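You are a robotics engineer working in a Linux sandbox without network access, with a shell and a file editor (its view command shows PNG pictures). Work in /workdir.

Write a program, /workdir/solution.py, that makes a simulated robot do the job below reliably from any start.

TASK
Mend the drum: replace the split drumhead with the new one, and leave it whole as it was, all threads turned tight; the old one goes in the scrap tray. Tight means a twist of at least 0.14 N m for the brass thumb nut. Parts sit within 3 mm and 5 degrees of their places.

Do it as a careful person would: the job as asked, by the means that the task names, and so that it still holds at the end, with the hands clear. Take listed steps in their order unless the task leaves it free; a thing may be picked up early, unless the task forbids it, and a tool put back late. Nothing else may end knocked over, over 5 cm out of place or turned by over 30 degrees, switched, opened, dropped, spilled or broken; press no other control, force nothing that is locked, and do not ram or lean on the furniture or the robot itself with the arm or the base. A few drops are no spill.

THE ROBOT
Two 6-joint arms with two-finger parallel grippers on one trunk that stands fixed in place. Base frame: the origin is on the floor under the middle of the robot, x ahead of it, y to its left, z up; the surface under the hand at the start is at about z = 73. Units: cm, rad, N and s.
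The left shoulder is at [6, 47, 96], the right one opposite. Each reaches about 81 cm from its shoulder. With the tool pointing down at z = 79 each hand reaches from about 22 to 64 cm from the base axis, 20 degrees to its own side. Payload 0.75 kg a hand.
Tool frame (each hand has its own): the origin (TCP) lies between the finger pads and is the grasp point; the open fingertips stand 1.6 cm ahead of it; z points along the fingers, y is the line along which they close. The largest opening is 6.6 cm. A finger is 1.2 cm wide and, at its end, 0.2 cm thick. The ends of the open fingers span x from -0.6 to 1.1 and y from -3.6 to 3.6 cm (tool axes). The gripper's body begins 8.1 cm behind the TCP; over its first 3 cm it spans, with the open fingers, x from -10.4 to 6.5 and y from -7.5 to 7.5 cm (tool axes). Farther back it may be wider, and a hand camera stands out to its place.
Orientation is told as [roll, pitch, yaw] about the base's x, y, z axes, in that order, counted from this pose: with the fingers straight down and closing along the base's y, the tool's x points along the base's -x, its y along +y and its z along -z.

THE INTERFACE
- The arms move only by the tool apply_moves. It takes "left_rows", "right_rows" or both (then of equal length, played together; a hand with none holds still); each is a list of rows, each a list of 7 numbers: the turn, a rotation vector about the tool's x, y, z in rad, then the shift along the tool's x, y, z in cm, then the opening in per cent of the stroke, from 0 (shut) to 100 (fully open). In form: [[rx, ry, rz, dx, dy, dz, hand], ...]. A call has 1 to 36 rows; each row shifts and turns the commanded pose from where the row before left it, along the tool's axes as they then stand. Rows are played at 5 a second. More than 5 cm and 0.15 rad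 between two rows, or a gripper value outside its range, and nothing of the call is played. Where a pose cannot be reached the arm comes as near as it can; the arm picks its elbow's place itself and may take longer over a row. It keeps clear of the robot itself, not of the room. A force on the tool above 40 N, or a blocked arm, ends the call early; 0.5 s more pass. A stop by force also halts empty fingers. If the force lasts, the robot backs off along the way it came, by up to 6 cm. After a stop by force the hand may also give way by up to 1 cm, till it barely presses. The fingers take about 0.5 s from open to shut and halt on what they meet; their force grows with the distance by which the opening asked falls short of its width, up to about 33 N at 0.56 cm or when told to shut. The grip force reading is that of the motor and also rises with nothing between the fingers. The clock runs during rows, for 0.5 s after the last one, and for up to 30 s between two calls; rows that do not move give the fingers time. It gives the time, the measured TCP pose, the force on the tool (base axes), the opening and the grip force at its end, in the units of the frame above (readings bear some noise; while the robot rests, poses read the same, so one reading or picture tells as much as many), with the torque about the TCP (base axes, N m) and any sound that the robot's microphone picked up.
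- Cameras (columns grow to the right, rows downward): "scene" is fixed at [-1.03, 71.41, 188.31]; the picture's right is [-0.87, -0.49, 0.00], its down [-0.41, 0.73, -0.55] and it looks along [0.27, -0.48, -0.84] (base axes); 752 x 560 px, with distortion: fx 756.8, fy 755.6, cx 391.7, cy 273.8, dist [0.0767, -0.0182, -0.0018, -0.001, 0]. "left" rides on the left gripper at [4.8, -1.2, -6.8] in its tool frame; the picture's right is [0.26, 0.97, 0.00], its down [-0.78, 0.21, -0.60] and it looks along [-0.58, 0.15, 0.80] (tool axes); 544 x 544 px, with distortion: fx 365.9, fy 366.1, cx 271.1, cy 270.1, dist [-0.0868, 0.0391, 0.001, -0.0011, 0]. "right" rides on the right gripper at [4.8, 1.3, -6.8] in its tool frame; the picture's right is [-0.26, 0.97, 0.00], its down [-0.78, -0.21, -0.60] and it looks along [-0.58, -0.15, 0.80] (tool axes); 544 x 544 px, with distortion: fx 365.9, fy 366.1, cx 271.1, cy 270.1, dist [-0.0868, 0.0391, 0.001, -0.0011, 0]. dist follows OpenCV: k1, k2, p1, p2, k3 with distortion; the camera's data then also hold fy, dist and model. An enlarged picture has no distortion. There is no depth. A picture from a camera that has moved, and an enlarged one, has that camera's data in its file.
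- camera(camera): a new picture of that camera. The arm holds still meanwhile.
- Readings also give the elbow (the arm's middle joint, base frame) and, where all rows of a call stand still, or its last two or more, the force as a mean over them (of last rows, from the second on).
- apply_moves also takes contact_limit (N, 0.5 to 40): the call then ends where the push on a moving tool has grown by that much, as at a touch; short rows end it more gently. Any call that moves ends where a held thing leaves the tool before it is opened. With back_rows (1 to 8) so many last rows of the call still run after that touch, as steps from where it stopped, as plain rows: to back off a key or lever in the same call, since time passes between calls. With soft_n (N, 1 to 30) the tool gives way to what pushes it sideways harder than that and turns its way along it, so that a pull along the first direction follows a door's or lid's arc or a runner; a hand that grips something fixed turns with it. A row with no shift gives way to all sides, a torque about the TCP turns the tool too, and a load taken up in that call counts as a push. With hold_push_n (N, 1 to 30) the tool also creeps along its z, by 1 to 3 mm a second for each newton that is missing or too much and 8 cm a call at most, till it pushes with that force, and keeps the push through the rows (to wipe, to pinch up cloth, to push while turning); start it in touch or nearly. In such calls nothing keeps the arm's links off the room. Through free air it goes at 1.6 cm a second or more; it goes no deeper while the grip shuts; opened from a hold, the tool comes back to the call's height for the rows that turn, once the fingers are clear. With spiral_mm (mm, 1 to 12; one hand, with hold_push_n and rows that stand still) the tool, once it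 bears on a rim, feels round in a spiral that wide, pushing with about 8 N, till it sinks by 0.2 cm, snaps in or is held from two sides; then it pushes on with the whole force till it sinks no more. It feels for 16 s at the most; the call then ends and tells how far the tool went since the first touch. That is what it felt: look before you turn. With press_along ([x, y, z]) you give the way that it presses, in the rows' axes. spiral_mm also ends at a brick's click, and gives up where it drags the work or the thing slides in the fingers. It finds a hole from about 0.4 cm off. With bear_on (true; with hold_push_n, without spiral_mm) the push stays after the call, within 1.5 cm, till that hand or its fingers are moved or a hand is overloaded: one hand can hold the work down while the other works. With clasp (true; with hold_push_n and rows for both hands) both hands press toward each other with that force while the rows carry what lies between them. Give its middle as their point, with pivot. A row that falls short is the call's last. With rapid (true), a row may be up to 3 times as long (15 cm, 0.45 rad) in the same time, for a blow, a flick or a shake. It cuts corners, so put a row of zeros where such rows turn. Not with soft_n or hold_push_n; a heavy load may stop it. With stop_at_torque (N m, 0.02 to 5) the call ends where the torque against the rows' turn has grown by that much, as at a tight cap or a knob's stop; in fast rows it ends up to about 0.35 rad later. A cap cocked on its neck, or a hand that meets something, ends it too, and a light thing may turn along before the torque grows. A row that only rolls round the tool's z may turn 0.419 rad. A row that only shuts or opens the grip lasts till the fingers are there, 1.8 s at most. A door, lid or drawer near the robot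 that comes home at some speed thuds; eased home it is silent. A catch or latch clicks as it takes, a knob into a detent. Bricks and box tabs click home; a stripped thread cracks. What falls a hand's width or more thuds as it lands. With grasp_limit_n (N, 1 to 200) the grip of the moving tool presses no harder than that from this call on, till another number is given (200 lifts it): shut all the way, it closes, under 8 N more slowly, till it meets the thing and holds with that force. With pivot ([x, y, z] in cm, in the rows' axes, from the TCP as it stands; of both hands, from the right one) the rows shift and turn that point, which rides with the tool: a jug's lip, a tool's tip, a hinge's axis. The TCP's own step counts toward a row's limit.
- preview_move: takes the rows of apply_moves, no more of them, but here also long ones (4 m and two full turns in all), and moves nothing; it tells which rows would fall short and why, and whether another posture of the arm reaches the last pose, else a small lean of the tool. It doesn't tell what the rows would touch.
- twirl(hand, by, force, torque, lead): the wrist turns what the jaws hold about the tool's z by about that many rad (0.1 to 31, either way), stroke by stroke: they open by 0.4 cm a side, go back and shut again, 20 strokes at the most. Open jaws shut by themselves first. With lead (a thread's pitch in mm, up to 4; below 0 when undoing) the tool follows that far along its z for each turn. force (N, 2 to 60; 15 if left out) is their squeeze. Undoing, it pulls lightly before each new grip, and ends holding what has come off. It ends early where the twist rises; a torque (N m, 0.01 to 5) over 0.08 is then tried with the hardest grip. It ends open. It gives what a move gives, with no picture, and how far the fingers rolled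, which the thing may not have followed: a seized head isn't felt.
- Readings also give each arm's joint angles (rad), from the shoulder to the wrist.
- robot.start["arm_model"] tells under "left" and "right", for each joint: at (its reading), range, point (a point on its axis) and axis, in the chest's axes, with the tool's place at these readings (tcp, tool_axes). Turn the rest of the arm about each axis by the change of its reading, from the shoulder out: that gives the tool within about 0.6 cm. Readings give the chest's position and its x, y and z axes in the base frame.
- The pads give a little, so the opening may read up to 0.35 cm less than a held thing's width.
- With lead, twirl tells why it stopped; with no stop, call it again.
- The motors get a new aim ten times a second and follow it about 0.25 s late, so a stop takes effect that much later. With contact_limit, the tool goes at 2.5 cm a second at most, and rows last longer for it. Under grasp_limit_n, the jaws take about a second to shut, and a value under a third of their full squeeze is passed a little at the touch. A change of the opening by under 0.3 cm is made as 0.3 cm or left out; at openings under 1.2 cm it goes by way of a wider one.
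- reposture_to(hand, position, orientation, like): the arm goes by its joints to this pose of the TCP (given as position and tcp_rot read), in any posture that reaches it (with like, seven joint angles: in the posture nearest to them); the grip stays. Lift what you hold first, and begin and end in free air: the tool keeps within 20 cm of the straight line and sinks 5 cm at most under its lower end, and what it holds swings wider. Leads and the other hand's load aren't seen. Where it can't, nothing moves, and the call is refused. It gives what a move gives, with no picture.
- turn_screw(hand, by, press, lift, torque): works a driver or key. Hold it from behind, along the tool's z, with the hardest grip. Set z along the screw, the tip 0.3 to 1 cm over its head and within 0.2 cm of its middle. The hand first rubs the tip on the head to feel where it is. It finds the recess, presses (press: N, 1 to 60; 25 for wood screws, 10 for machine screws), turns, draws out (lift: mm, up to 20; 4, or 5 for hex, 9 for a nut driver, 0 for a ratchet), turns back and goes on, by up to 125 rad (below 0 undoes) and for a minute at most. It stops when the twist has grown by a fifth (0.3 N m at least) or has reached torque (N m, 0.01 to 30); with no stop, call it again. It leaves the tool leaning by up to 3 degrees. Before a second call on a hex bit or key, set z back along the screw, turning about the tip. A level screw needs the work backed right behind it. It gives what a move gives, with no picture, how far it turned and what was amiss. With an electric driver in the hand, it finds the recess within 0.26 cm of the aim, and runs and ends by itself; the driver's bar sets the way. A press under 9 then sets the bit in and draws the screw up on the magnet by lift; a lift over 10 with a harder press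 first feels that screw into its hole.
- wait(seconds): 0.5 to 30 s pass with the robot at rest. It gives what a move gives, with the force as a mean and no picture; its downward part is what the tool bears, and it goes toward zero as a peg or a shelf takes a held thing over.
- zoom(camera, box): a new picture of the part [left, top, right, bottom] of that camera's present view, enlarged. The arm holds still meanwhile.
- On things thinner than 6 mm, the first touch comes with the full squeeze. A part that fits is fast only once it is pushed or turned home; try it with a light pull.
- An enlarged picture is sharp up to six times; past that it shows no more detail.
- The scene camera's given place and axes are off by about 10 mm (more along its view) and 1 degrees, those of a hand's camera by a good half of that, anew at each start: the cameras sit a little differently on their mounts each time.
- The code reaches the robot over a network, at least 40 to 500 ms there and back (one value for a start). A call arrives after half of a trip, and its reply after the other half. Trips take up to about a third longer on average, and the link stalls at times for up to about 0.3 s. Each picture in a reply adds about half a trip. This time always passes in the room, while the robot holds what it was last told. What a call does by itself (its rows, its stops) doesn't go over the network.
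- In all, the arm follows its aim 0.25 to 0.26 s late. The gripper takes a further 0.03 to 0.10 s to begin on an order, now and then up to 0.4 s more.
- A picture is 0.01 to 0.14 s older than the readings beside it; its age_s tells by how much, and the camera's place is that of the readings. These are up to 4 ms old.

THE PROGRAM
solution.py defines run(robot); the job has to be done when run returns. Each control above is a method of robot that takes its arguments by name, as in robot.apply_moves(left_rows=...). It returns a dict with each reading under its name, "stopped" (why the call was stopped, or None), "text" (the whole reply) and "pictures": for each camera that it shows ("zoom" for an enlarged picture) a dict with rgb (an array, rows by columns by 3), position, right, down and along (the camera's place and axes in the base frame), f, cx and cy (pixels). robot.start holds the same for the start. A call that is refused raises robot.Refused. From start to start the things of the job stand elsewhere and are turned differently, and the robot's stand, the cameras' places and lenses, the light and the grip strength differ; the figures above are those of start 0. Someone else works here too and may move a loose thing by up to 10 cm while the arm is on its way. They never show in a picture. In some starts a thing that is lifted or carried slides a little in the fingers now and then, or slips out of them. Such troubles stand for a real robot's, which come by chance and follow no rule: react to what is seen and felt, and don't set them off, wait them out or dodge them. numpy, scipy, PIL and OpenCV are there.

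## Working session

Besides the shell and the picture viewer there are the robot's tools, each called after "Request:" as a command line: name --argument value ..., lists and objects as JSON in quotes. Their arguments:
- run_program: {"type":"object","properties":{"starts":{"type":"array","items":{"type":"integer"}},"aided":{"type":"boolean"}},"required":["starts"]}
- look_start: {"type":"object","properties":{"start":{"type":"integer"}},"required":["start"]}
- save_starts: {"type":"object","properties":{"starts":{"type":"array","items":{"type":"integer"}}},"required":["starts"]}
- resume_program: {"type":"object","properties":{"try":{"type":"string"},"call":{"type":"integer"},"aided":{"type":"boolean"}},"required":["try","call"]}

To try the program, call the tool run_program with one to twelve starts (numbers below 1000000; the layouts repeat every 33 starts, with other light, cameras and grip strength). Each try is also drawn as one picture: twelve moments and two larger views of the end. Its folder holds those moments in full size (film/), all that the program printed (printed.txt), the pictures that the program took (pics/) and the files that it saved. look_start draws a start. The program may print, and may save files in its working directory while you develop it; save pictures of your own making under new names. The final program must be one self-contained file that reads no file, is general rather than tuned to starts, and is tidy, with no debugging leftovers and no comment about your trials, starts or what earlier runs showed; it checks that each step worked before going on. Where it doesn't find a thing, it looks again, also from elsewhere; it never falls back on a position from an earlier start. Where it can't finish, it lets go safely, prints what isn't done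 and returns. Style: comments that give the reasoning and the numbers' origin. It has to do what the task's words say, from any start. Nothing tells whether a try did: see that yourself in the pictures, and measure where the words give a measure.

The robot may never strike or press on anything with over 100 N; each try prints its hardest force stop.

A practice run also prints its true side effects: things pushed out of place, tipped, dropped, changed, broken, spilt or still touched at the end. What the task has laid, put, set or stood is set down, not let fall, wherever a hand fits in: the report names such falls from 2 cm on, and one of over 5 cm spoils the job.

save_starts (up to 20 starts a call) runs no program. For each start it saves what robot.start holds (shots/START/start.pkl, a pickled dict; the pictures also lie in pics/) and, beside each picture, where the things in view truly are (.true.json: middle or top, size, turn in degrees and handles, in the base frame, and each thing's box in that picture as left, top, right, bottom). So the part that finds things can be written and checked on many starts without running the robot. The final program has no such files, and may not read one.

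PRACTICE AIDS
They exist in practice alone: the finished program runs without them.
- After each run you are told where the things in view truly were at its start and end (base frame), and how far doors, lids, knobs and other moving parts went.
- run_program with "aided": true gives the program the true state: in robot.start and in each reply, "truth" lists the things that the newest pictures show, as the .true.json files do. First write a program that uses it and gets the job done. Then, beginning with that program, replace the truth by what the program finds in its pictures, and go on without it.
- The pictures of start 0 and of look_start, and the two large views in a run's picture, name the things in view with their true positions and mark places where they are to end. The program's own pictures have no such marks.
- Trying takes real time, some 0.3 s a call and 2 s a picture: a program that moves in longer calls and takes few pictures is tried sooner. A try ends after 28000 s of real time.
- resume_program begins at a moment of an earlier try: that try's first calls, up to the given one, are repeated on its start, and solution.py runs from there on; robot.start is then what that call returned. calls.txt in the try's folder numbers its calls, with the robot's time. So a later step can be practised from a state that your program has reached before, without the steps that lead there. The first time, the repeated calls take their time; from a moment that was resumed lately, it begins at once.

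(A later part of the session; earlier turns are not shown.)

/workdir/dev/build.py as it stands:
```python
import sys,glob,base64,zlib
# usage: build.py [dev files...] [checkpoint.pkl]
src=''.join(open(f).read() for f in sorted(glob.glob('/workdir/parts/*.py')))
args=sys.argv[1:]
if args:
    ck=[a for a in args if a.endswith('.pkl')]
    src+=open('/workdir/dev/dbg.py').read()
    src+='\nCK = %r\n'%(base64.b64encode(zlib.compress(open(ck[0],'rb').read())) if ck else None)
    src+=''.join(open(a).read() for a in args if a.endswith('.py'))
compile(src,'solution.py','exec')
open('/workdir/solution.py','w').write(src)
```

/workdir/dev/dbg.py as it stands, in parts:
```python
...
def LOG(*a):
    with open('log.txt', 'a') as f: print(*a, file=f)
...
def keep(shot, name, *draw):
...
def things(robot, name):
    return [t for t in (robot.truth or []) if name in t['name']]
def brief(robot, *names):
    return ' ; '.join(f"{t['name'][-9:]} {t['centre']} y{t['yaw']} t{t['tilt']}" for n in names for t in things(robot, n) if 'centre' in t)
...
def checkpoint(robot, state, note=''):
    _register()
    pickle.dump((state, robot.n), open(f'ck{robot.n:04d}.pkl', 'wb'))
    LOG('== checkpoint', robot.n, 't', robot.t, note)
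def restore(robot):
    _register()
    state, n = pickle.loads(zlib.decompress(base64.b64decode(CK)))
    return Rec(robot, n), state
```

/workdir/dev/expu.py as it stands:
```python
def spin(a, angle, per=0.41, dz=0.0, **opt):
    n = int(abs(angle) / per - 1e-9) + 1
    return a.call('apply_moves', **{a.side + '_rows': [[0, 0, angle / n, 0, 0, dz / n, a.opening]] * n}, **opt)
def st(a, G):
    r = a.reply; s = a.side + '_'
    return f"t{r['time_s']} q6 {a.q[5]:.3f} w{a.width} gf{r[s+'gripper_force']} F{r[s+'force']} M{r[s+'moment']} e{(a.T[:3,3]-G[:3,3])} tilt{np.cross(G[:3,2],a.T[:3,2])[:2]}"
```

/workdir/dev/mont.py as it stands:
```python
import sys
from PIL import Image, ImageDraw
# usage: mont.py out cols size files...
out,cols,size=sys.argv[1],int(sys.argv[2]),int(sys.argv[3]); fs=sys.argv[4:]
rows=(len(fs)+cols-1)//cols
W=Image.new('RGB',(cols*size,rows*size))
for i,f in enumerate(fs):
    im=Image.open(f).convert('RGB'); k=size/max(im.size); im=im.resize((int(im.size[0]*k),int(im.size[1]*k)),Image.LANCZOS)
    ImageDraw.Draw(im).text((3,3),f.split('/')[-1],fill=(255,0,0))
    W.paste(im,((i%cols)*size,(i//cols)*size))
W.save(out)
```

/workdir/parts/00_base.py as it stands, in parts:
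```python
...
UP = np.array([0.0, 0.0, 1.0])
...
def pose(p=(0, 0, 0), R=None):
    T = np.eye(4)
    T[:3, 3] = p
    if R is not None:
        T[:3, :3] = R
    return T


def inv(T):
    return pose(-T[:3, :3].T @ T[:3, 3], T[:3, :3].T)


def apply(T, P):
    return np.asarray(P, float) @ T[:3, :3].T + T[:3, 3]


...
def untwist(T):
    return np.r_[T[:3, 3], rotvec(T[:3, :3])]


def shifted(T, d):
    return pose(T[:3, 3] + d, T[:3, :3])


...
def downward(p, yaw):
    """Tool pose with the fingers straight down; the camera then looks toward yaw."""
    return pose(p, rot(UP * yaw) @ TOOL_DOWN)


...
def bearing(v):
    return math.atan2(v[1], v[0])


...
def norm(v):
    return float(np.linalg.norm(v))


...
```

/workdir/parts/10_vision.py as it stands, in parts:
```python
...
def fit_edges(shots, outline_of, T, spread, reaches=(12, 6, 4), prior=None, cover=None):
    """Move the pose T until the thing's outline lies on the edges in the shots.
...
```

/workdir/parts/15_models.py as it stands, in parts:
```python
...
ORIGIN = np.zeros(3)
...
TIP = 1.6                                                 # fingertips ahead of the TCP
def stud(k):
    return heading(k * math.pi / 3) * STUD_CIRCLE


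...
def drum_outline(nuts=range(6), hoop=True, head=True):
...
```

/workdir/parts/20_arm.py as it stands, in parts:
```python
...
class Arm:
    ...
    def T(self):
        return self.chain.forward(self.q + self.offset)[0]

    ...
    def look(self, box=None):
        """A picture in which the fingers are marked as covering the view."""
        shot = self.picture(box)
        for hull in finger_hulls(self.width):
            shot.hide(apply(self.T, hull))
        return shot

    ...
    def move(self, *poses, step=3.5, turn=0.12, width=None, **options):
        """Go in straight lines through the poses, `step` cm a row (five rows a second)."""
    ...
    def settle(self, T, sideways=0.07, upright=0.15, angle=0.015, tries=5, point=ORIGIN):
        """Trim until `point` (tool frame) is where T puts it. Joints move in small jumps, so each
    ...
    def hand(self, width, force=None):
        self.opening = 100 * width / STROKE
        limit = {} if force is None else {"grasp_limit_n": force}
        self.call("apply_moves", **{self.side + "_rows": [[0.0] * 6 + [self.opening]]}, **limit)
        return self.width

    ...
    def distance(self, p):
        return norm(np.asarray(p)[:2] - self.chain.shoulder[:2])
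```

```bash
cd /workdir; cat runs/012_start3/log.txt | cut -c1-300; python3 dev/mont.py dev/m0.png 6 260 runs/012_start3/k0*.png
```

```text
grip   t129.2 q6 2.893 w2.06 gf13.1 F[-0.7, -1.5, 2.2] M[-0.02, -0.06, 0.01] e[-0.077  0.05  -0.172] tilt[-0.001  0.002]
half   t131.5 q6 0.013 w2.06 gf12.8 F[-1.3, -0.8, 5.2] M[0.01, -0.07, -0.02] e[-0.106 -0.001 -0.141] tilt[-0.003  0.003]
       rum shell [44.0, -7.5, 76.2] y-87.0 t0 [([39.4, -16.8, 79.9], -64.0, 0)]
turned t134.2 q6 -2.902 w2.06 gf12.8 F[-1.1, -0.7, 5.8] M[-0.27, 0.21, -0.02] e[-0.057  0.03  -0.112] tilt[-0.     0.002]
       rum shell [44.0, -7.5, 76.2] y-87.0 t0 [([39.4, -16.8, 80.0], 102.0, 0)]
== checkpoint 85 t 134.2 
open   t136.1 q6 -2.902 w3.16 gf0.2 F[-0.7, -0.3, -0.2] M[0.1, 0.04, -0.05] e[-0.067  0.04  -0.072] tilt[-0.     0.002]
back   t139.8 q6 2.890 w3.16 gf0.0 F[1.5, 0.5, 1.8] M[-0.08, 0.22, -0.03] e[-0.077  0.05  -0.172] tilt[-0.  0.]
       rum shell [44.0, -7.5, 76.2] y-87.0 t0 [([39.4, -16.8, 80.0], 102.0, 0)]
grip   t141.8 q6 2.893 w2.08 gf12.5 F[0.0, -0.9, 2.7] M[-0.09, -0.08, 0.05] e[-0.097  0.06  -0.181] tilt[-0.001 -0.001]
half   t144.1 q6 0.009 w2.06 gf16.1 F[-1.8, -1.4, 4.4] M[-0.02, 0.0, -0.06] e[-0.137  0.009 -0.142] tilt[-0.     0.002]
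       rum shell [44.0, -7.5, 76.2] y-87.0 t0 [([39.4, -16.8, 80.0], -94.0, 0)]
turned t146.8 q6 -2.897 w2.06 gf16.6 F[1.9, 0.9, 5.0] M[-0.26, 0.2, 0.02] e[-0.086  0.06  -0.111] tilt[-0.003 -0.001]
       rum shell [44.0, -7.5, 76.2] y-87.0 t0 [([39.4, -16.8, 80.1], 73.0, 0)]
== checkpoint 93 t 146.8 
open   t148.5 q6 -2.903 w3.16 gf0.1 F[-0.2, 0.1, -0.1] M[0.1, 0.01, -0.05] e[-0.066  0.05  -0.141] tilt[-0.003 -0.   ]
back   t152.2 q6 2.892 w3.16 gf0.0 F[1.9, 2.6, 2.2] M[-0.12, 0.21, -0.06] e[-0.086  0.05  -0.171] tilt[-0.003 -0.   ]
       rum shell [44.0, -7.5, 76.2] y-87.0 t0 [([39.4, -16.8, 80.1], 73.0, 0)]
grip   t154.1 q6 2.892 w2.08 gf12.0 F[1.7, 1.4, 3.2] M[-0.16, -0.03, 0.04] e[-0.107  0.04  -0.191] tilt[-0.002  0.001]
half   t157.0 q6 0.007 w2.06 gf16.2 F[1.3, 2.2, 6.1] M[-0.17, 0.25, -0.05] e[-0.116  0.019 -0.171] tilt[-0.002  0.001]
       rum shell [44.0, -7.5, 76.2] y-87.0 t0 [([39.4, -16.8, 80.1], -123.0, 0)]
turned t159.7 q6 -2.899 w2.06 gf15.4 F[-0.1, -0.1, 3.6] M[-0.13, 0.03, 0.02] e[-0.107 -0.    -0.151] tilt[-0.003  0.002]
       rum shell [44.0, -7.5, 76.2] y-87.0 t0 [([39.3, -16.8, 80.1], 43.0, 0)]
== checkpoint 101 t 159.7 
open   t161.2 q6 -2.902 w3.16 gf0.0 F[2.9, 1.6, 0.7] M[-0.12, 0.24, -0.04] e[-0.077  0.03  -0.161] tilt[-0.002  0.   ]
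back   t164.9 q6 2.894 w3.16 gf0.1 F[-3.2, -1.9, 1.0] M[0.03, -0.05, -0.02] e[-0.117  0.01  -0.171] tilt[-0.003  0.003]
       rum shell [44.0, -7.5, 76.2] y-87.0 t0 [([39.3, -16.8, 80.1], 42.0, 0)]
grip   t166.8 q6 2.897 w2.06 gf12.3 F[-1.2, -0.6, 1.0] M[0.06, -0.17, 0.06] e[-0.097  0.05  -0.172] tilt[-0.001  0.001]
half   t169.1 q6 0.007 w2.06 gf12.6 F[0.6, -0.1, 3.9] M[-0.14, 0.17, -0.03] e[-0.116 -0.001 -0.171] tilt[-0.002  0.001]
       rum shell [44.0, -7.5, 76.2] y-87.0 t0 [([39.4, -16.8, 80.1], -152.0, 1)]
turned t171.7 q6 -2.900 w2.06 gf12.3 F[1.5, -0.5, 3.2] M[-0.24, 0.14, 0.08] e[-0.086  0.04  -0.171] tilt[-0.003 -0.001]
       rum shell [44.0, -7.5, 76.2] y-87.0 t0 [([39.3, -16.8, 80.1], 14.0, 0)]
== checkpoint 109 t 171.7 
open   t173.0 q6 -2.904 w3.16 gf0.0 F[-2.5, -2.8, 1.1] M[0.05, -0.15, 0.07] e[-0.086  0.04  -0.181] tilt[-0.003  0.   ]
back   t176.7 q6 2.893 w3.16 gf0.0 F[-0.4, -0.4, 1.6] M[-0.03, 0.0, -0.01] e[-0.137  0.02  -0.201] tilt[-0.003  0.002]
       rum shell [44.0, -7.5, 76.2] y-87.0 t0 [([39.3, -16.8, 80.1], 14.0, 0)]
grip   t178.9 q6 2.895 w2.08 gf12.5 F[-3.4, -2.8, -0.1] M[0.11, -0.25, 0.05] e[-0.137  0.03  -0.211] tilt[-0.003  0.002]
half   t181.3 q6 0.008 w2.08 gf12.7 F[-0.9, -2.1, 0.6] M[0.07, -0.04, -0.06] e[-0.156 -0.001 -0.211] tilt[-0.003  0.003]
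       rum shell [44.0, -7.5, 76.2] y-87.0 t0 [([39.3, -16.8, 80.1], 179.0, 0)]
turned t183.9 q6 -2.897 w2.08 gf13.0 F[-0.3, 0.5, 0.7] M[-0.2, 0.2, 0.02] e[-0.117  0.02  -0.211] tilt[-0.004  0.004]
       rum shell [44.0, -7.5, 76.2] y-87.0 t0 [([39.3, -16.8, 80.1], -14.0, 0)]
== checkpoint 117 t 183.9 
open   t185.8 q6 -2.904 w3.18 gf0.0 F[5.3, 4.0, 1.5] M[-0.13, 0.28, -0.06] e[-0.127  0.01  -0.291] tilt[-0.003  0.002]
back   t189.5 q6 2.895 w3.18 gf0.1 F[-2.4, -1.9, 1.0] M[0.05, 0.0, -0.06] e[-0.237 -0.02  -0.311] tilt[-0.006  0.005]
       rum shell [44.0, -7.5, 76.2] y-87.0 t0 [([39.4, -16.8, 80.1], -14.0, 0)]
grip   t191.5 q6 2.903 w2.1 gf12.3 F[-2.1, -2.0, 1.2] M[-0.01, 0.09, -0.02] e[-0.216 -0.03  -0.31 ] tilt[-0.008  0.004]
half   t193.8 q6 0.008 w2.1 gf12.4 F[3.1, 2.1, 0.3] M[-0.14, 0.21, 0.0] e[-0.195  0.07  -0.271] tilt[-0.004  0.002]
       rum shell [43.9, -7.6, 76.2] y-87.0 t0 [([39.2, -16.8, 80.2], 151.0, 0)]
turned t196.5 q6 -2.903 w2.1 gf12.1 F[-3.4, -3.5, 1.5] M[0.16, -0.14, -0.04] e[-0.246  0.031 -0.311] tilt[-0.006  0.004]
       rum shell [44.0, -7.5, 76.2] y-87.0 t0 [([39.3, -16.8, 80.1], -43.0, 1)]
== checkpoint 125 t 196.5 
open   t198.9 q6 -2.909 w3.2 gf0.1 F[0.1, -1.2, 0.6] M[0.09, 0.05, -0.03] e[-0.246  0.02  -0.311] tilt[-0.006  0.006]
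back   t202.7 q6 2.900 w3.2 gf0.1 F[0.3, -0.3, 1.2] M[-0.06, 0.18, -0.03] e[-0.246 -0.02  -0.32 ] tilt[-0.008  0.005]
       rum shell [44.0, -7.5, 76.2] y-87.0 t0 [([39.3, -16.8, 80.1], -43.0, 0)]
grip   t205.1 q6 2.901 w2.12 gf12.2 F[-0.2, -0.5, 1.3] M[-0.02, 0.14, -0.06] e[-0.236 -0.03  -0.32 ] tilt[-0.007  0.004]
half   t207.4 q6 0.004 w2.12 gf12.4 F[2.8, 1.3, 1.6] M[-0.14, 0.18, 0.03] e[-0.126  0.059 -0.271] tilt[-0.003  0.003]
       rum shell [44.0, -7.5, 76.2] y-87.0 t0 [([39.3, -16.8, 80.2], 123.0, 0)]
turned t210.2 q6 -2.904 w2.12 gf12.4 F[-0.4, 0.4, 2.0] M[0.12, -0.15, -0.04] e[-0.197  0.02  -0.322] tilt[-0.002  0.006]
       rum shell [44.0, -7.5, 76.2] y-87.0 t0 [([39.3, -16.8, 80.1], -71.0, 0)]
== checkpoint 133 t 210.2 
open   t211.9 q6 -2.903 w3.2 gf0.1 F[0.0, -0.2, -0.5] M[0.09, -0.01, 0.0] e[-0.197  0.02  -0.321] tilt[-0.004  0.005]
back   t215.7 q6 2.892 w3.2 gf0.0 F[-2.3, -1.8, 0.7] M[0.03, -0.04, 0.0] e[-0.167 -0.029 -0.321] tilt[-0.006  0.001]
       rum shell [44.0, -7.5, 76.2] y-87.0 t0 [([39.3, -16.8, 80.1], -71.0, 0)]
grip   t217.5 q6 2.901 w2.12 gf12.4 F[-2.4, -1.2, 2.2] M[-0.09, 0.24, -0.06] e[-0.187 -0.02  -0.331] tilt[-0.006  0.004]
half   t219.8 q6 0.005 w2.1 gf16.2 F[0.3, 0.0, 1.3] M[-0.18, 0.16, 0.01] e[-0.166  0.01  -0.321] tilt[-0.005  0.001]
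       rum shell [44.0, -7.5, 76.2] y-87.0 t0 [([39.3, -16.8, 80.1], 94.0, 1)]
turned t222.5 q6 -2.902 w2.1 gf16.1 F[-2.8, -3.5, -0.1] M[0.12, -0.15, -0.05] e[-0.176  0.011 -0.331] tilt[-0.006  0.002]
       rum shell [44.0, -7.5, 76.2] y-87.0 t0 [([39.3, -16.8, 80.1], -100.0, 0)]
== checkpoint 141 t 222.5 
open   t224.0 q6 -2.903 w3.2 gf0.0 F[-0.9, -0.7, 0.6] M[-0.03, 0.16, -0.06] e[-0.166  0.011 -0.331] tilt[-0.006  0.002]
back   t227.9 q6 2.894 w3.2 gf0.0 F[2.7, 1.9, 0.4] M[-0.06, 0.19, -0.04] e[-0.196  0.01  -0.331] tilt[-0.006  0.004]
       rum shell [44.0, -7.5, 76.2] y-87.0 t0 [([39.3, -16.8, 80.1], -100.0, 0)]
```

View /workdir/dev/m0.png

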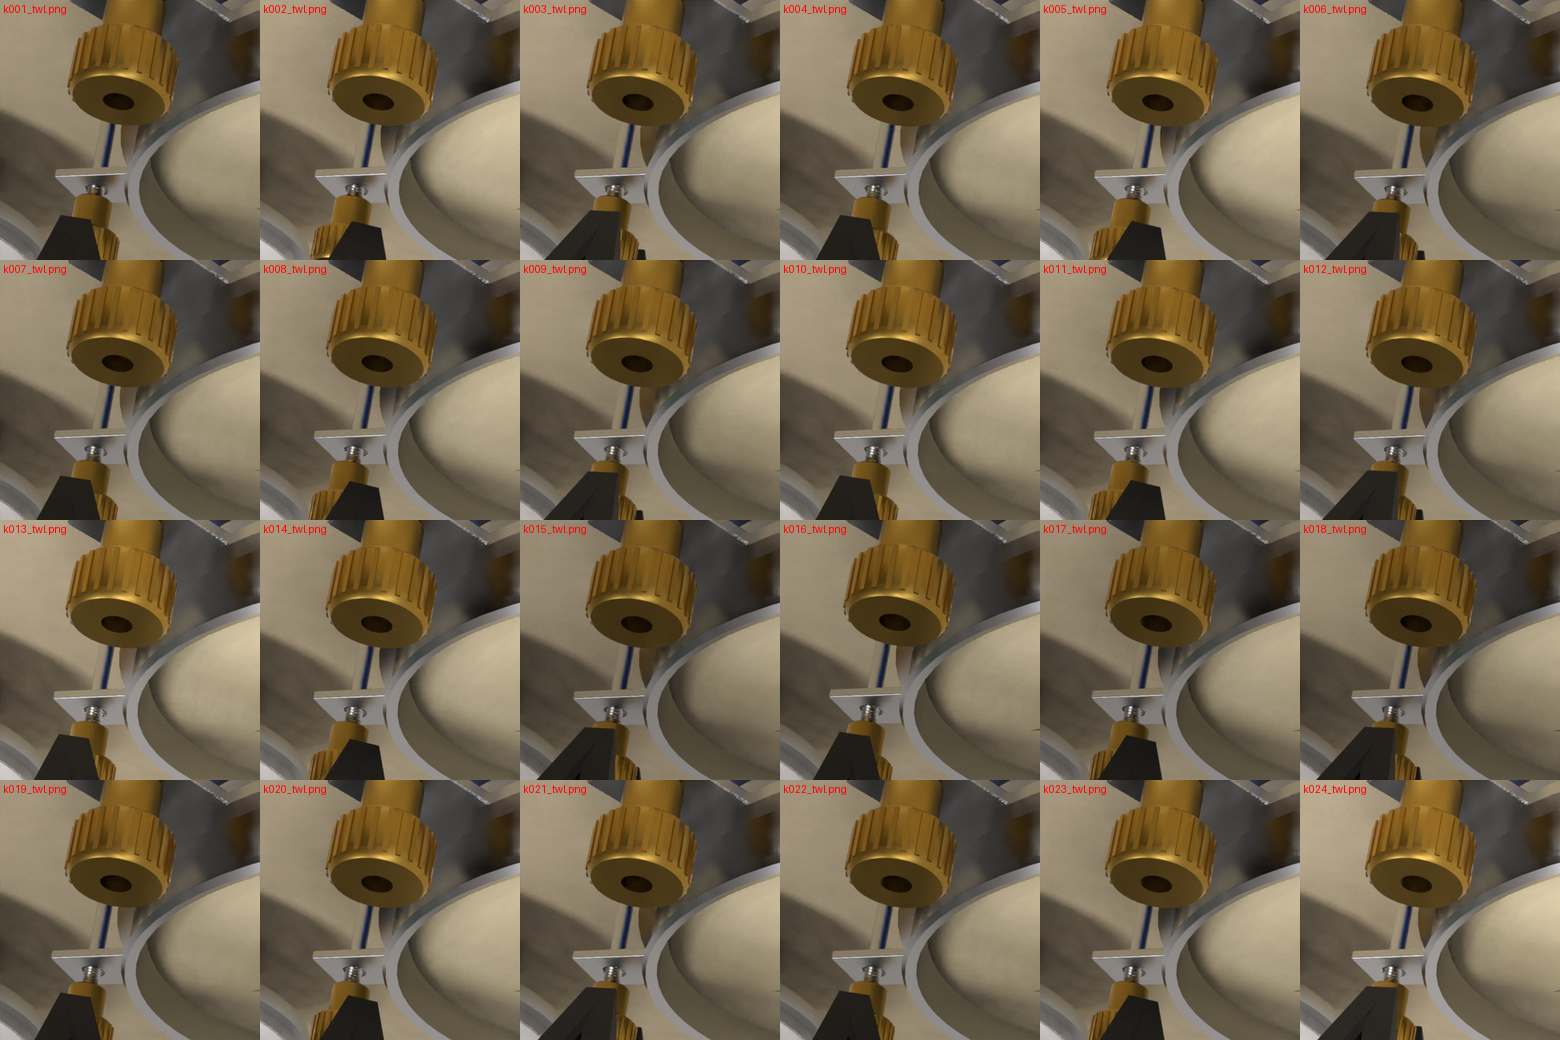

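```bash
cd /workdir; cat > dev/exp4.py <<'EOF'
def run(robot):
    robot, (L, R, drum) = restore(robot); L.robot = R.robot = robot
    k = min(range(6), key=lambda k: R.distance(apply(drum, stud(k))))
    G = pose(apply(drum, stud(k) + UP * (7.0 + TIP)), R.T[:3,:3])
    def tr(box=[220, 130, 340, 250]):
        keep(L.look(box), 'twl'); LOG('      ', brief(robot, 'shell'), [(t['centre'], t['yaw'], t['tilt']) for t in things(robot, 'nut') if norm(np.array(t['centre'][:2]) - G[:2, 3]) < 4])
    T0 = R.T
    keep(R.look(), 'own')
    R.move(shifted(T0, UP * 1.5), step=.3); LOG('lifted', st(R, G)); tr([200, 150, 360, 310]); keep(R.look(), 'own')
    checkpoint(robot, (L, R, drum))
    R.move(shifted(T0, UP * .8), step=.3); LOG(R.settle(shifted(T0, UP * .8)), st(R, G))
    R.move(shifted(T0, UP * -.2), step=.15); LOG('down', st(R, G)); tr()
    for i in range(8):
        if i: R.hand(0, 15); LOG('grip  ', st(R, G))
        r = spin(R, 2.9 - R.q[5], **({'stop_at_torque': 0.12} if i > 4 else {})); LOG('turned', st(R, G), r['stopped']); tr()
        if r['stopped']: break
        R.hand(3.2); LOG('open  ', st(R, G))
        spin(R, -2.9 - R.q[5]); LOG('back  ', st(R, G))
        if i == 4: checkpoint(robot, (L, R, drum))
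    R.hand(3.2); spin(R, -1.5 - R.q[5])
    checkpoint(robot, (L, R, drum))
    R.hand(0, 200)
    for i in range(20):
        spin(R, .04); LOG(st(R, G))
        if i % 4 == 3: tr()
EOF
python3 dev/build.py dev/expu.py dev/exp4.py runs/012_start3/ck0141.pkl
```

```text
(no output)
```

Request:
resume_program --try "012_start3" --call 141 --aided true

```text
start 3: the program ran to its end; ended at 344 s after 77 calls; force stops 0; side effects: none; picture: runs/013_start3/film.png
truly, at the start (base frame, cm): blue drum shell middle [44.1, -7.5, 76.2], turned -86.0 degrees; drum hoop middle [44.1, -7.5, 79.0], turned -86.0 degrees; new drumhead middle [37.9, -32.6, 77.5], turned -115.0 degrees; brass thumb nut middle [49.9, -16.1, 79.5], turned -86.0 degrees; brass thumb nut middle [54.4, -6.8, 79.5], turned -86.0 degrees; brass thumb nut middle [48.6, 1.8, 79.5], turned -86.0 degrees; brass thumb nut middle [38.2, 1.1, 79.5], turned -86.0 degrees; brass thumb nut middle [33.7, -8.2, 79.5], turned -86.0 degrees; brass thumb nut middle [39.5, -16.9, 79.5], turned -86.0 degrees; split drumhead middle [44.1, -7.5, 78.0], turned -86.0 degrees; drum scrap top [38.0, 30.3, 73.4], turned -92.0 degrees; scrap tray middle [38.0, 30.3, 74.4], turned -92.0 degrees
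truly, at the end (base frame, cm): blue drum shell middle [45.6, -5.4, 76.2], turned -79.0 degrees; drum hoop middle [45.6, -5.4, 79.0], turned -79.0 degrees; new drumhead middle [37.9, -32.6, 77.5], turned -115.0 degrees; brass thumb nut middle [52.5, -13.2, 79.5], turned -79.0 degrees; brass thumb nut middle [55.8, -3.4, 79.5], turned -79.0 degrees; brass thumb nut middle [49.0, 4.4, 79.5], turned -79.0 degrees; brass thumb nut middle [38.8, 2.4, 79.5], turned -78.0 degrees; brass thumb nut middle [35.5, -7.5, 79.5], turned -79.0 degrees; brass thumb nut middle [42.3, -15.3, 79.5], turned -66.0 degrees; split drumhead middle [45.6, -5.4, 78.0], turned -79.0 degrees; drum scrap top [38.0, 30.3, 73.4], turned -92.0 degrees; round wooden rest middle [37.9, -32.6, 75.5], turned -115.0 degrees; drum leaflet middle [74.8, -10.2, 86.3], turned -83.0 degrees; scrap tray middle [38.0, 30.3, 74.4], turned -92.0 degrees
```

```bash
cd /workdir; cat runs/013_start3/log.txt | cut -c1-200; python3 dev/mont.py dev/m0.png 6 260 runs/013_start3/k0*.png
```

```text
lifted t225.2 q6 -2.911 w2.1 gf16.1 F[0.8, 0.5, -7.7] M[0.26, -0.17, -0.05] e[ 0.066 -0.045  1.398] tilt[ 0.005 -0.004]
       rum shell [44.0, -7.5, 76.2] y-87.0 t0 [([39.6, -16.8, 81.9], -100.0, 0)]
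== checkpoint 145 t 225.2 
True t232.1 q6 -2.889 w2.1 gf16.3 F[8.8, 7.4, -4.2] M[0.17, -0.08, -0.04] e[-0.143 -0.021  0.58 ] tilt[-0.003 -0.011]
down t234.4 q6 -2.904 w2.1 gf16.4 F[-4.3, -3.5, 11.7] M[-0.25, 0.18, 0.08] e[-0.316 -0.089 -0.051] tilt[ 0.001 -0.   ]
       rum shell [44.0, -7.5, 76.2] y-87.0 t0 [([39.1, -16.9, 80.5], -101.0, 0)]
turned t238.5 q6 2.887 w2.06 gf15.6 F[-1.1, 0.2, 0.3] M[0.04, -0.09, 0.02] e[-0.308 -0.009 -0.591] tilt[0.001 0.008] None
       rum shell [43.9, -7.6, 76.2] y-87.0 t0 [([39.1, -16.9, 80.2], -79.0, 1)]
open   t240.0 q6 2.896 w3.16 gf0.1 F[-1.2, 0.2, 1.2] M[0.15, -0.1, -0.01] e[-0.277 -0.049 -0.611] tilt[-0.001  0.008]
back   t243.8 q6 -2.893 w3.16 gf0.2 F[-0.6, -0.6, 1.1] M[-0.06, 0.07, -0.02] e[-0.428 -0.159 -0.751] tilt[-0.003  0.011]
grip   t245.3 q6 -2.898 w2.08 gf12.4 F[-3.7, -2.5, 1.5] M[0.13, -0.25, 0.03] e[-0.458 -0.129 -0.761] tilt[-0.002  0.011]
turned t249.1 q6 2.883 w2.08 gf12.5 F[-2.3, -2.2, 1.8] M[0.06, -0.13, 0.09] e[-0.448 -0.259 -0.82 ] tilt[-0.005  0.015] None
       rum shell [43.9, -7.7, 76.2] y-87.0 t0 [([39.1, -17.0, 80.0], -50.0, 0)]
open   t251.0 q6 2.883 w3.18 gf0.0 F[0.7, 0.3, -0.8] M[0.05, -0.03, -0.05] e[-0.448 -0.259 -0.82 ] tilt[-0.005  0.015]
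back   t254.7 q6 -2.878 w3.18 gf0.0 F[-1.6, -0.7, 1.1] M[0.08, -0.02, -0.04] e[-0.398 -0.209 -0.831] tilt[-0.003  0.013]
grip   t256.3 q6 -2.884 w2.08 gf12.8 F[-2.6, -2.9, 0.5] M[0.12, -0.27, 0.01] e[-0.418 -0.159 -0.831] tilt[-0.001  0.012]
turned t260.0 q6 2.883 w2.06 gf12.5 F[-0.4, 0.9, 1.9] M[-0.02, -0.02, 0.09] e[-0.468 -0.179 -0.891] tilt[-0.004  0.013] None
       rum shell [43.8, -7.8, 76.2] y-88.0 t0 [([39.0, -17.0, 79.9], -19.0, 0)]
open   t261.5 q6 2.895 w3.16 gf0.1 F[2.4, 0.9, 0.7] M[-0.09, 0.21, -0.04] e[-0.448 -0.158 -0.901] tilt[-0.003  0.011]
back   t265.2 q6 -2.888 w3.16 gf0.0 F[-1.3, -2.0, -0.5] M[0.24, -0.15, -0.05] e[-0.478 -0.219 -0.931] tilt[-0.004  0.015]
grip   t266.7 q6 -2.891 w2.08 gf12.2 F[1.5, 0.6, 1.8] M[-0.05, 0.19, 0.0] e[-0.498 -0.188 -0.93 ] tilt[-0.004  0.013]
turned t270.5 q6 2.891 w2.08 gf12.8 F[0.6, 0.8, 2.1] M[-0.03, 0.13, 0.02] e[-0.567 -0.209 -0.96 ] tilt[-0.009  0.015] None
       rum shell [43.8, -7.8, 76.2] y-88.0 t0 [([38.9, -17.0, 79.9], 10.0, 0)]
open   t271.9 q6 2.901 w3.18 gf0.1 F[0.8, 0.9, 2.0] M[-0.01, 0.15, -0.05] e[-0.567 -0.208 -0.96 ] tilt[-0.008  0.015]
back   t275.7 q6 -2.901 w3.18 gf0.0 F[-2.7, -2.1, -0.2] M[-0.07, -0.05, 0.08] e[-0.478 -0.319 -0.94 ] tilt[-0.008  0.016]
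grip   t277.2 q6 -2.900 w2.06 gf13.3 F[-4.6, -4.0, 0.2] M[0.26, -0.15, -0.09] e[-0.527 -0.239 -0.93 ] tilt[-0.008  0.016]
turned t281.0 q6 2.887 w2.06 gf12.0 F[2.4, 1.5, 2.0] M[-0.04, 0.06, 0.05] e[-0.548 -0.219 -0.97 ] tilt[-0.007  0.018] None
       rum shell [43.7, -7.9, 76.2] y-88.0 t0 [([38.9, -17.1, 79.8], 40.0, 0)]
open   t282.6 q6 2.898 w3.16 gf0.1 F[0.9, -0.6, 1.4] M[-0.03, 0.15, -0.01] e[-0.548 -0.229 -0.97 ] tilt[-0.007  0.017]
back   t286.3 q6 -2.901 w3.16 gf0.1 F[-0.6, -1.1, 1.1] M[-0.1, 0.01, 0.07] e[-0.448 -0.309 -0.98 ] tilt[-0.008  0.015]
== checkpoint 177 t 286.3 
grip   t287.8 q6 -2.901 w2.06 gf12.0 F[-3.2, -3.0, 1.0] M[0.16, -0.05, -0.07] e[-0.527 -0.229 -0.97 ] tilt[-0.009  0.016]
turned t293.1 q6 2.885 w2.06 gf12.3 F[5.1, 3.4, 1.6] M[-0.06, 0.2, 0.03] e[-0.548 -0.218 -1.02 ] tilt[-0.005  0.017] None
       rum shell [43.7, -7.9, 76.2] y-88.0 t0 [([38.9, -17.1, 79.7], 70.0, 0)]
open   t295.0 q6 2.890 w3.16 gf0.0 F[-0.2, 0.8, -1.4] M[0.09, -0.04, -0.05] e[-0.548 -0.218 -1.01 ] tilt[-0.006  0.016]
back   t298.8 q6 -2.887 w3.16 gf0.0 F[-0.2, -0.7, -0.7] M[0.05, -0.13, 0.05] e[-0.439 -0.369 -1.01 ] tilt[-0.008  0.016]
grip   t300.3 q6 -2.888 w2.06 gf12.3 F[-0.1, 1.0, 0.4] M[0.02, 0.03, -0.05] e[-0.568 -0.238 -1.01 ] tilt[-0.008  0.016]
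turned t306.0 q6 2.886 w2.06 gf12.8 F[-4.3, -2.6, -0.5] M[0.16, -0.08, 0.04] e[-0.588 -0.229 -1.05 ] tilt[-0.006  0.018] None
       rum shell [43.7, -7.9, 76.2] y-88.0 t0 [([38.9, -17.1, 79.6], 100.0, 0)]
open   t307.9 q6 2.886 w3.16 gf0.0 F[0.0, 0.5, -1.0] M[0.09, -0.04, -0.06] e[-0.588 -0.229 -1.05 ] tilt[-0.006  0.018]
back   t311.8 q6 -2.886 w3.16 gf0.1 F[1.5, 1.7, -1.2] M[0.01, -0.09, -0.03] e[-0.429 -0.358 -1.05 ] tilt[-0.006  0.015]
grip   t313.4 q6 -2.887 w2.06 gf12.8 F[2.4, 1.6, -0.7] M[-0.03, 0.1, -0.01] e[-0.528 -0.258 -1.05 ] tilt[-0.006  0.015]
   call 189 apply_moves | stopped in row 13 (right hand): the held thing left the tool; the commanded pose is now the measured one | stopped in row 13 (right hand): the held thing left the tool; the c
turned t317.9 q6 1.825 w0.0 gf6.4 F[0.8, 3.5, 1.1] M[-0.2, 0.18, 0.05] e[-0.707  0.112 -1.021] tilt[-0.001  0.014] stopped in row 13 (right hand): the held thing left the tool; the commanded pose is n
       rum shell [43.8, -8.7, 76.2] y-83.0 t0 [([39.8, -18.3, 79.5], -70.0, 0)]
== checkpoint 192 t 321.9 
t324.0 q6 -1.456 w0.0 gf25.5 F[1.8, 1.5, 1.0] M[-0.11, 0.17, -0.05] e[-0.755  0.073 -1.021] tilt[-0.003  0.013]
t325.0 q6 -1.420 w0.0 gf25.9 F[-1.8, -1.4, -0.7] M[0.18, -0.08, -0.04] e[-0.755  0.073 -1.021] tilt[-0.003  0.014]
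t325.9 q6 -1.381 w0.0 gf25.6 F[1.3, 1.0, -1.2] M[0.04, -0.01, -0.03] e[-0.755  0.073 -1.02 ] tilt[-0.004  0.013]
t326.8 q6 -1.337 w0.0 gf26.0 F[0.3, 0.6, 0.9] M[-0.04, 0.16, -0.01] e[-0.755  0.073 -1.021] tilt[-0.004  0.013]
       rum shell [45.6, -5.4, 76.2] y-79.0 t0 [([42.3, -15.3, 79.5], -66.0, 0)]
t328.1 q6 -1.301 w0.0 gf25.9 F[-0.7, -1.1, 0.6] M[0.03, 0.09, -0.02] e[-0.755  0.073 -1.031] tilt[-0.003  0.014]
t329.0 q6 -1.255 w0.0 gf26.1 F[-0.9, -1.3, -0.8] M[0.16, -0.03, -0.03] e[-0.755  0.073 -1.02 ] tilt[-0.004  0.013]
t330.0 q6 -1.216 w0.0 gf26.3 F[-0.3, -1.1, 0.5] M[0.16, -0.05, -0.05] e[-0.755  0.073 -1.021] tilt[-0.003  0.013]
t330.9 q6 -1.178 w0.0 gf25.8 F[-0.8, -1.4, -0.2] M[0.14, -0.03, -0.08] e[-0.745  0.073 -1.021] tilt[-0.004  0.012]
       rum shell [45.6, -5.4, 76.2] y-79.0 t0 [([42.3, -15.3, 79.5], -66.0, 0)]
t332.2 q6 -1.141 w0.0 gf25.1 F[-2.6, -2.7, 0.1] M[0.21, -0.09, -0.06] e[-0.745  0.073 -1.011] tilt[-0.003  0.012]
t333.1 q6 -1.099 w0.0 gf25.9 F[-1.3, -1.7, -0.9] M[0.16, -0.09, -0.06] e[-0.735  0.073 -1.01 ] tilt[-0.004  0.011]
t334.1 q6 -1.056 w0.0 gf26.1 F[-1.7, -0.8, 1.4] M[0.01, 0.09, -0.04] e[-0.725  0.073 -1.01 ] tilt[-0.003  0.011]
t335.0 q6 -1.017 w0.0 gf25.3 F[-1.2, -1.3, 1.1] M[0.04, 0.08, -0.05] e[-0.725  0.073 -1.01 ] tilt[-0.005  0.011]
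       rum shell [45.6, -5.4, 76.2] y-79.0 t0 [([42.3, -15.3, 79.5], -66.0, 0)]
t336.3 q6 -0.978 w0.0 gf26.2 F[-0.5, -1.1, 0.4] M[0.03, 0.07, 0.0] e[-0.715  0.073 -1.01 ] tilt[-0.004  0.011]
t337.2 q6 -0.935 w0.0 gf25.3 F[-3.5, -3.9, 0.7] M[0.13, -0.01, -0.02] e[-0.715  0.083 -1.01 ] tilt[-0.004  0.01 ]
t338.3 q6 -0.902 w0.0 gf25.6 F[-1.2, -1.2, 0.7] M[-0.21, 0.11, 0.04] e[-0.715  0.102 -1.   ] tilt[-0.004  0.012]
t339.2 q6 -0.858 w0.0 gf25.6 F[1.3, 0.8, 0.6] M[-0.05, 0.14, -0.02] e[-0.705  0.152 -0.991] tilt[-0.002  0.012]
       rum shell [45.6, -5.4, 76.2] y-79.0 t0 [([42.3, -15.3, 79.5], -66.0, 0)]
t340.5 q6 -0.820 w0.0 gf26.0 F[0.9, 0.6, 0.6] M[-0.03, 0.15, -0.01] e[-0.705  0.142 -1.001] tilt[-0.001  0.012]
t341.4 q6 -0.781 w0.0 gf25.8 F[0.8, 0.4, 0.1] M[0.0, 0.16, -0.04] e[-0.705  0.142 -1.001] tilt[-0.001  0.012]
t342.3 q6 -0.739 w0.0 gf26.0 F[2.3, 0.5, 1.7] M[-0.04, 0.14, -0.01] e[-0.706  0.133 -1.011] tilt[-0.001  0.012]
t343.3 q6 -0.700 w0.0 gf25.8 F[3.9, 3.9, 1.8] M[-0.11, 0.26, -0.03] e[-0.715  0.133 -1.011] tilt[-0.002  0.012]
       rum shell [45.6, -5.4, 76.2] y-79.0 t0 [([42.3, -15.3, 79.5], -66.0, 0)]
```

View /workdir/dev/m0.png

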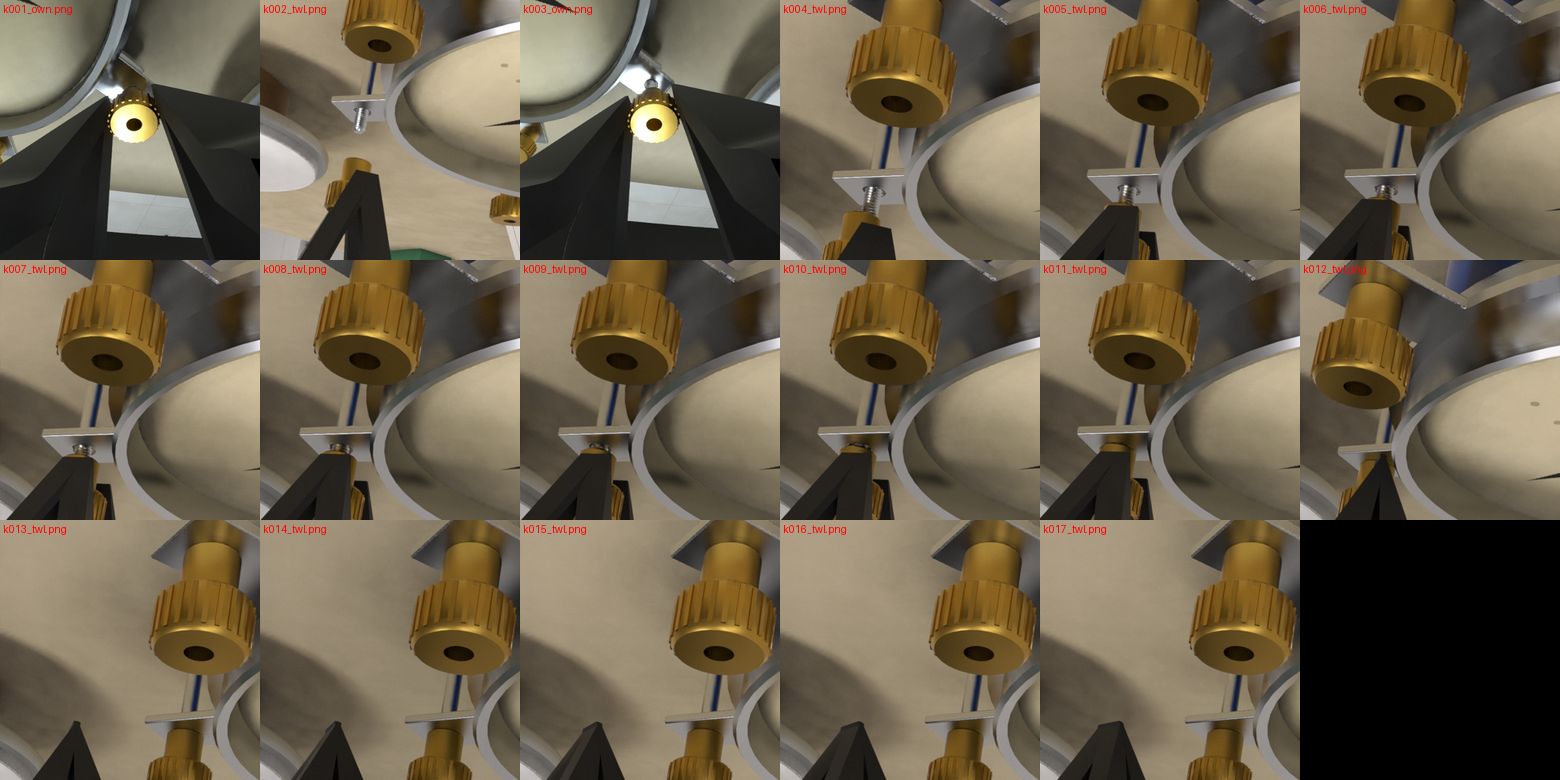

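```bash
cd /workdir; cat > dev/exp5.py <<'EOF'
def run(robot):
    robot, (L, R, drum) = restore(robot); L.robot = R.robot = robot
    k = min(range(6), key=lambda k: R.distance(apply(drum, stud(k))))
    G = pose(apply(drum, stud(k) + UP * (7.0 + TIP)), R.T[:3,:3])
    def tr(box=[220, 130, 340, 250]):
        L.look(box); return f"{brief(robot, 'shell')[9:]} {[(t['centre'], t['yaw'], t['tilt']) for t in things(robot, 'nut') if norm(np.array(t['centre'][:2]) - G[:2, 3]) < 4]}"
    R.move(shifted(R.T, UP * .7), step=.3); LOG(st(R, G))
    shot = R.look(); f = fit_edges([shot], drum_outline(), drum, [.8, .8, .1, .005, .005, .05], (24, 12, 6, 4)); LOG('near', f.share, untwist(inv(drum) @ f.T)); drum = f.T
    keep(shot, 'own', (drum_outline(), drum))
    G = pose(apply(drum, stud(k) + UP * (6.8 + TIP)), downward(ORIGIN, bearing(R.T[:3, 0]) + np.pi)[:3, :3])
    LOG(R.settle(G))
    for i in range(2):
        R.hand(0, 15); spin(R, 2.9 - R.q[5]); LOG('turned', st(R, G), tr())
        R.hand(3.2); spin(R, -2.9 - R.q[5])
    checkpoint(robot, (L, R, drum))
    R.hand(0, 200); spin(R, 2.2); LOG(st(R, G), tr())
    for i in range(34):
        spin(R, .05); LOG(st(R, G), tr())
        if R.width < 1.9: break
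    keep(R.look(), 'own')
EOF
python3 dev/build.py dev/expu.py dev/exp5.py runs/013_start3/ck0177.pkl
```

```text
(no output)
```

Request:
resume_program --try "013_start3" --call 177 --aided true

```text
start 3: the program ran to its end; ended at 363 s after 89 calls; force stops 0; side effects: drum nut is still touched; picture: runs/014_start3/film.png
truly, at the start (base frame, cm): blue drum shell middle [44.1, -7.5, 76.2], turned -86.0 degrees; drum hoop middle [44.1, -7.5, 79.0], turned -86.0 degrees; new drumhead middle [37.9, -32.6, 77.5], turned -115.0 degrees; brass thumb nut middle [49.9, -16.1, 79.5], turned -86.0 degrees; brass thumb nut middle [54.4, -6.8, 79.5], turned -86.0 degrees; brass thumb nut middle [48.6, 1.8, 79.5], turned -86.0 degrees; brass thumb nut middle [38.2, 1.1, 79.5], turned -86.0 degrees; brass thumb nut middle [33.7, -8.2, 79.5], turned -86.0 degrees; brass thumb nut middle [39.5, -16.9, 79.5], turned -86.0 degrees; split drumhead middle [44.1, -7.5, 78.0], turned -86.0 degrees; drum scrap top [38.0, 30.3, 73.4], turned -92.0 degrees; scrap tray middle [38.0, 30.3, 74.4], turned -92.0 degrees
truly, at the end (base frame, cm): blue drum shell middle [43.9, -7.4, 76.2], turned -87.0 degrees; drum hoop middle [43.9, -7.4, 79.0], turned -87.0 degrees; new drumhead middle [37.9, -32.6, 77.5], turned -115.0 degrees; brass thumb nut middle [49.5, -16.1, 79.5], turned -87.0 degrees; brass thumb nut middle [54.3, -6.9, 79.5], turned -87.0 degrees; brass thumb nut middle [48.7, 1.8, 79.5], turned -87.0 degrees; brass thumb nut middle [38.3, 1.3, 79.5], turned -87.0 degrees; brass thumb nut middle [33.5, -7.9, 79.5], turned -87.0 degrees; brass thumb nut middle [39.2, -16.7, 79.5], turned -29.0 degrees; split drumhead middle [43.9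, -7.4, 78.0], turned -87.0 degrees; drum scrap top [38.0, 30.3, 73.4], turned -92.0 degrees; round wooden rest middle [37.9, -32.6, 75.5], turned -115.0 degrees; drum leaflet middle [74.8, -10.2, 86.3], turned -83.0 degrees; scrap tray middle [38.0, 30.3, 74.4], turned -92.0 degrees
```

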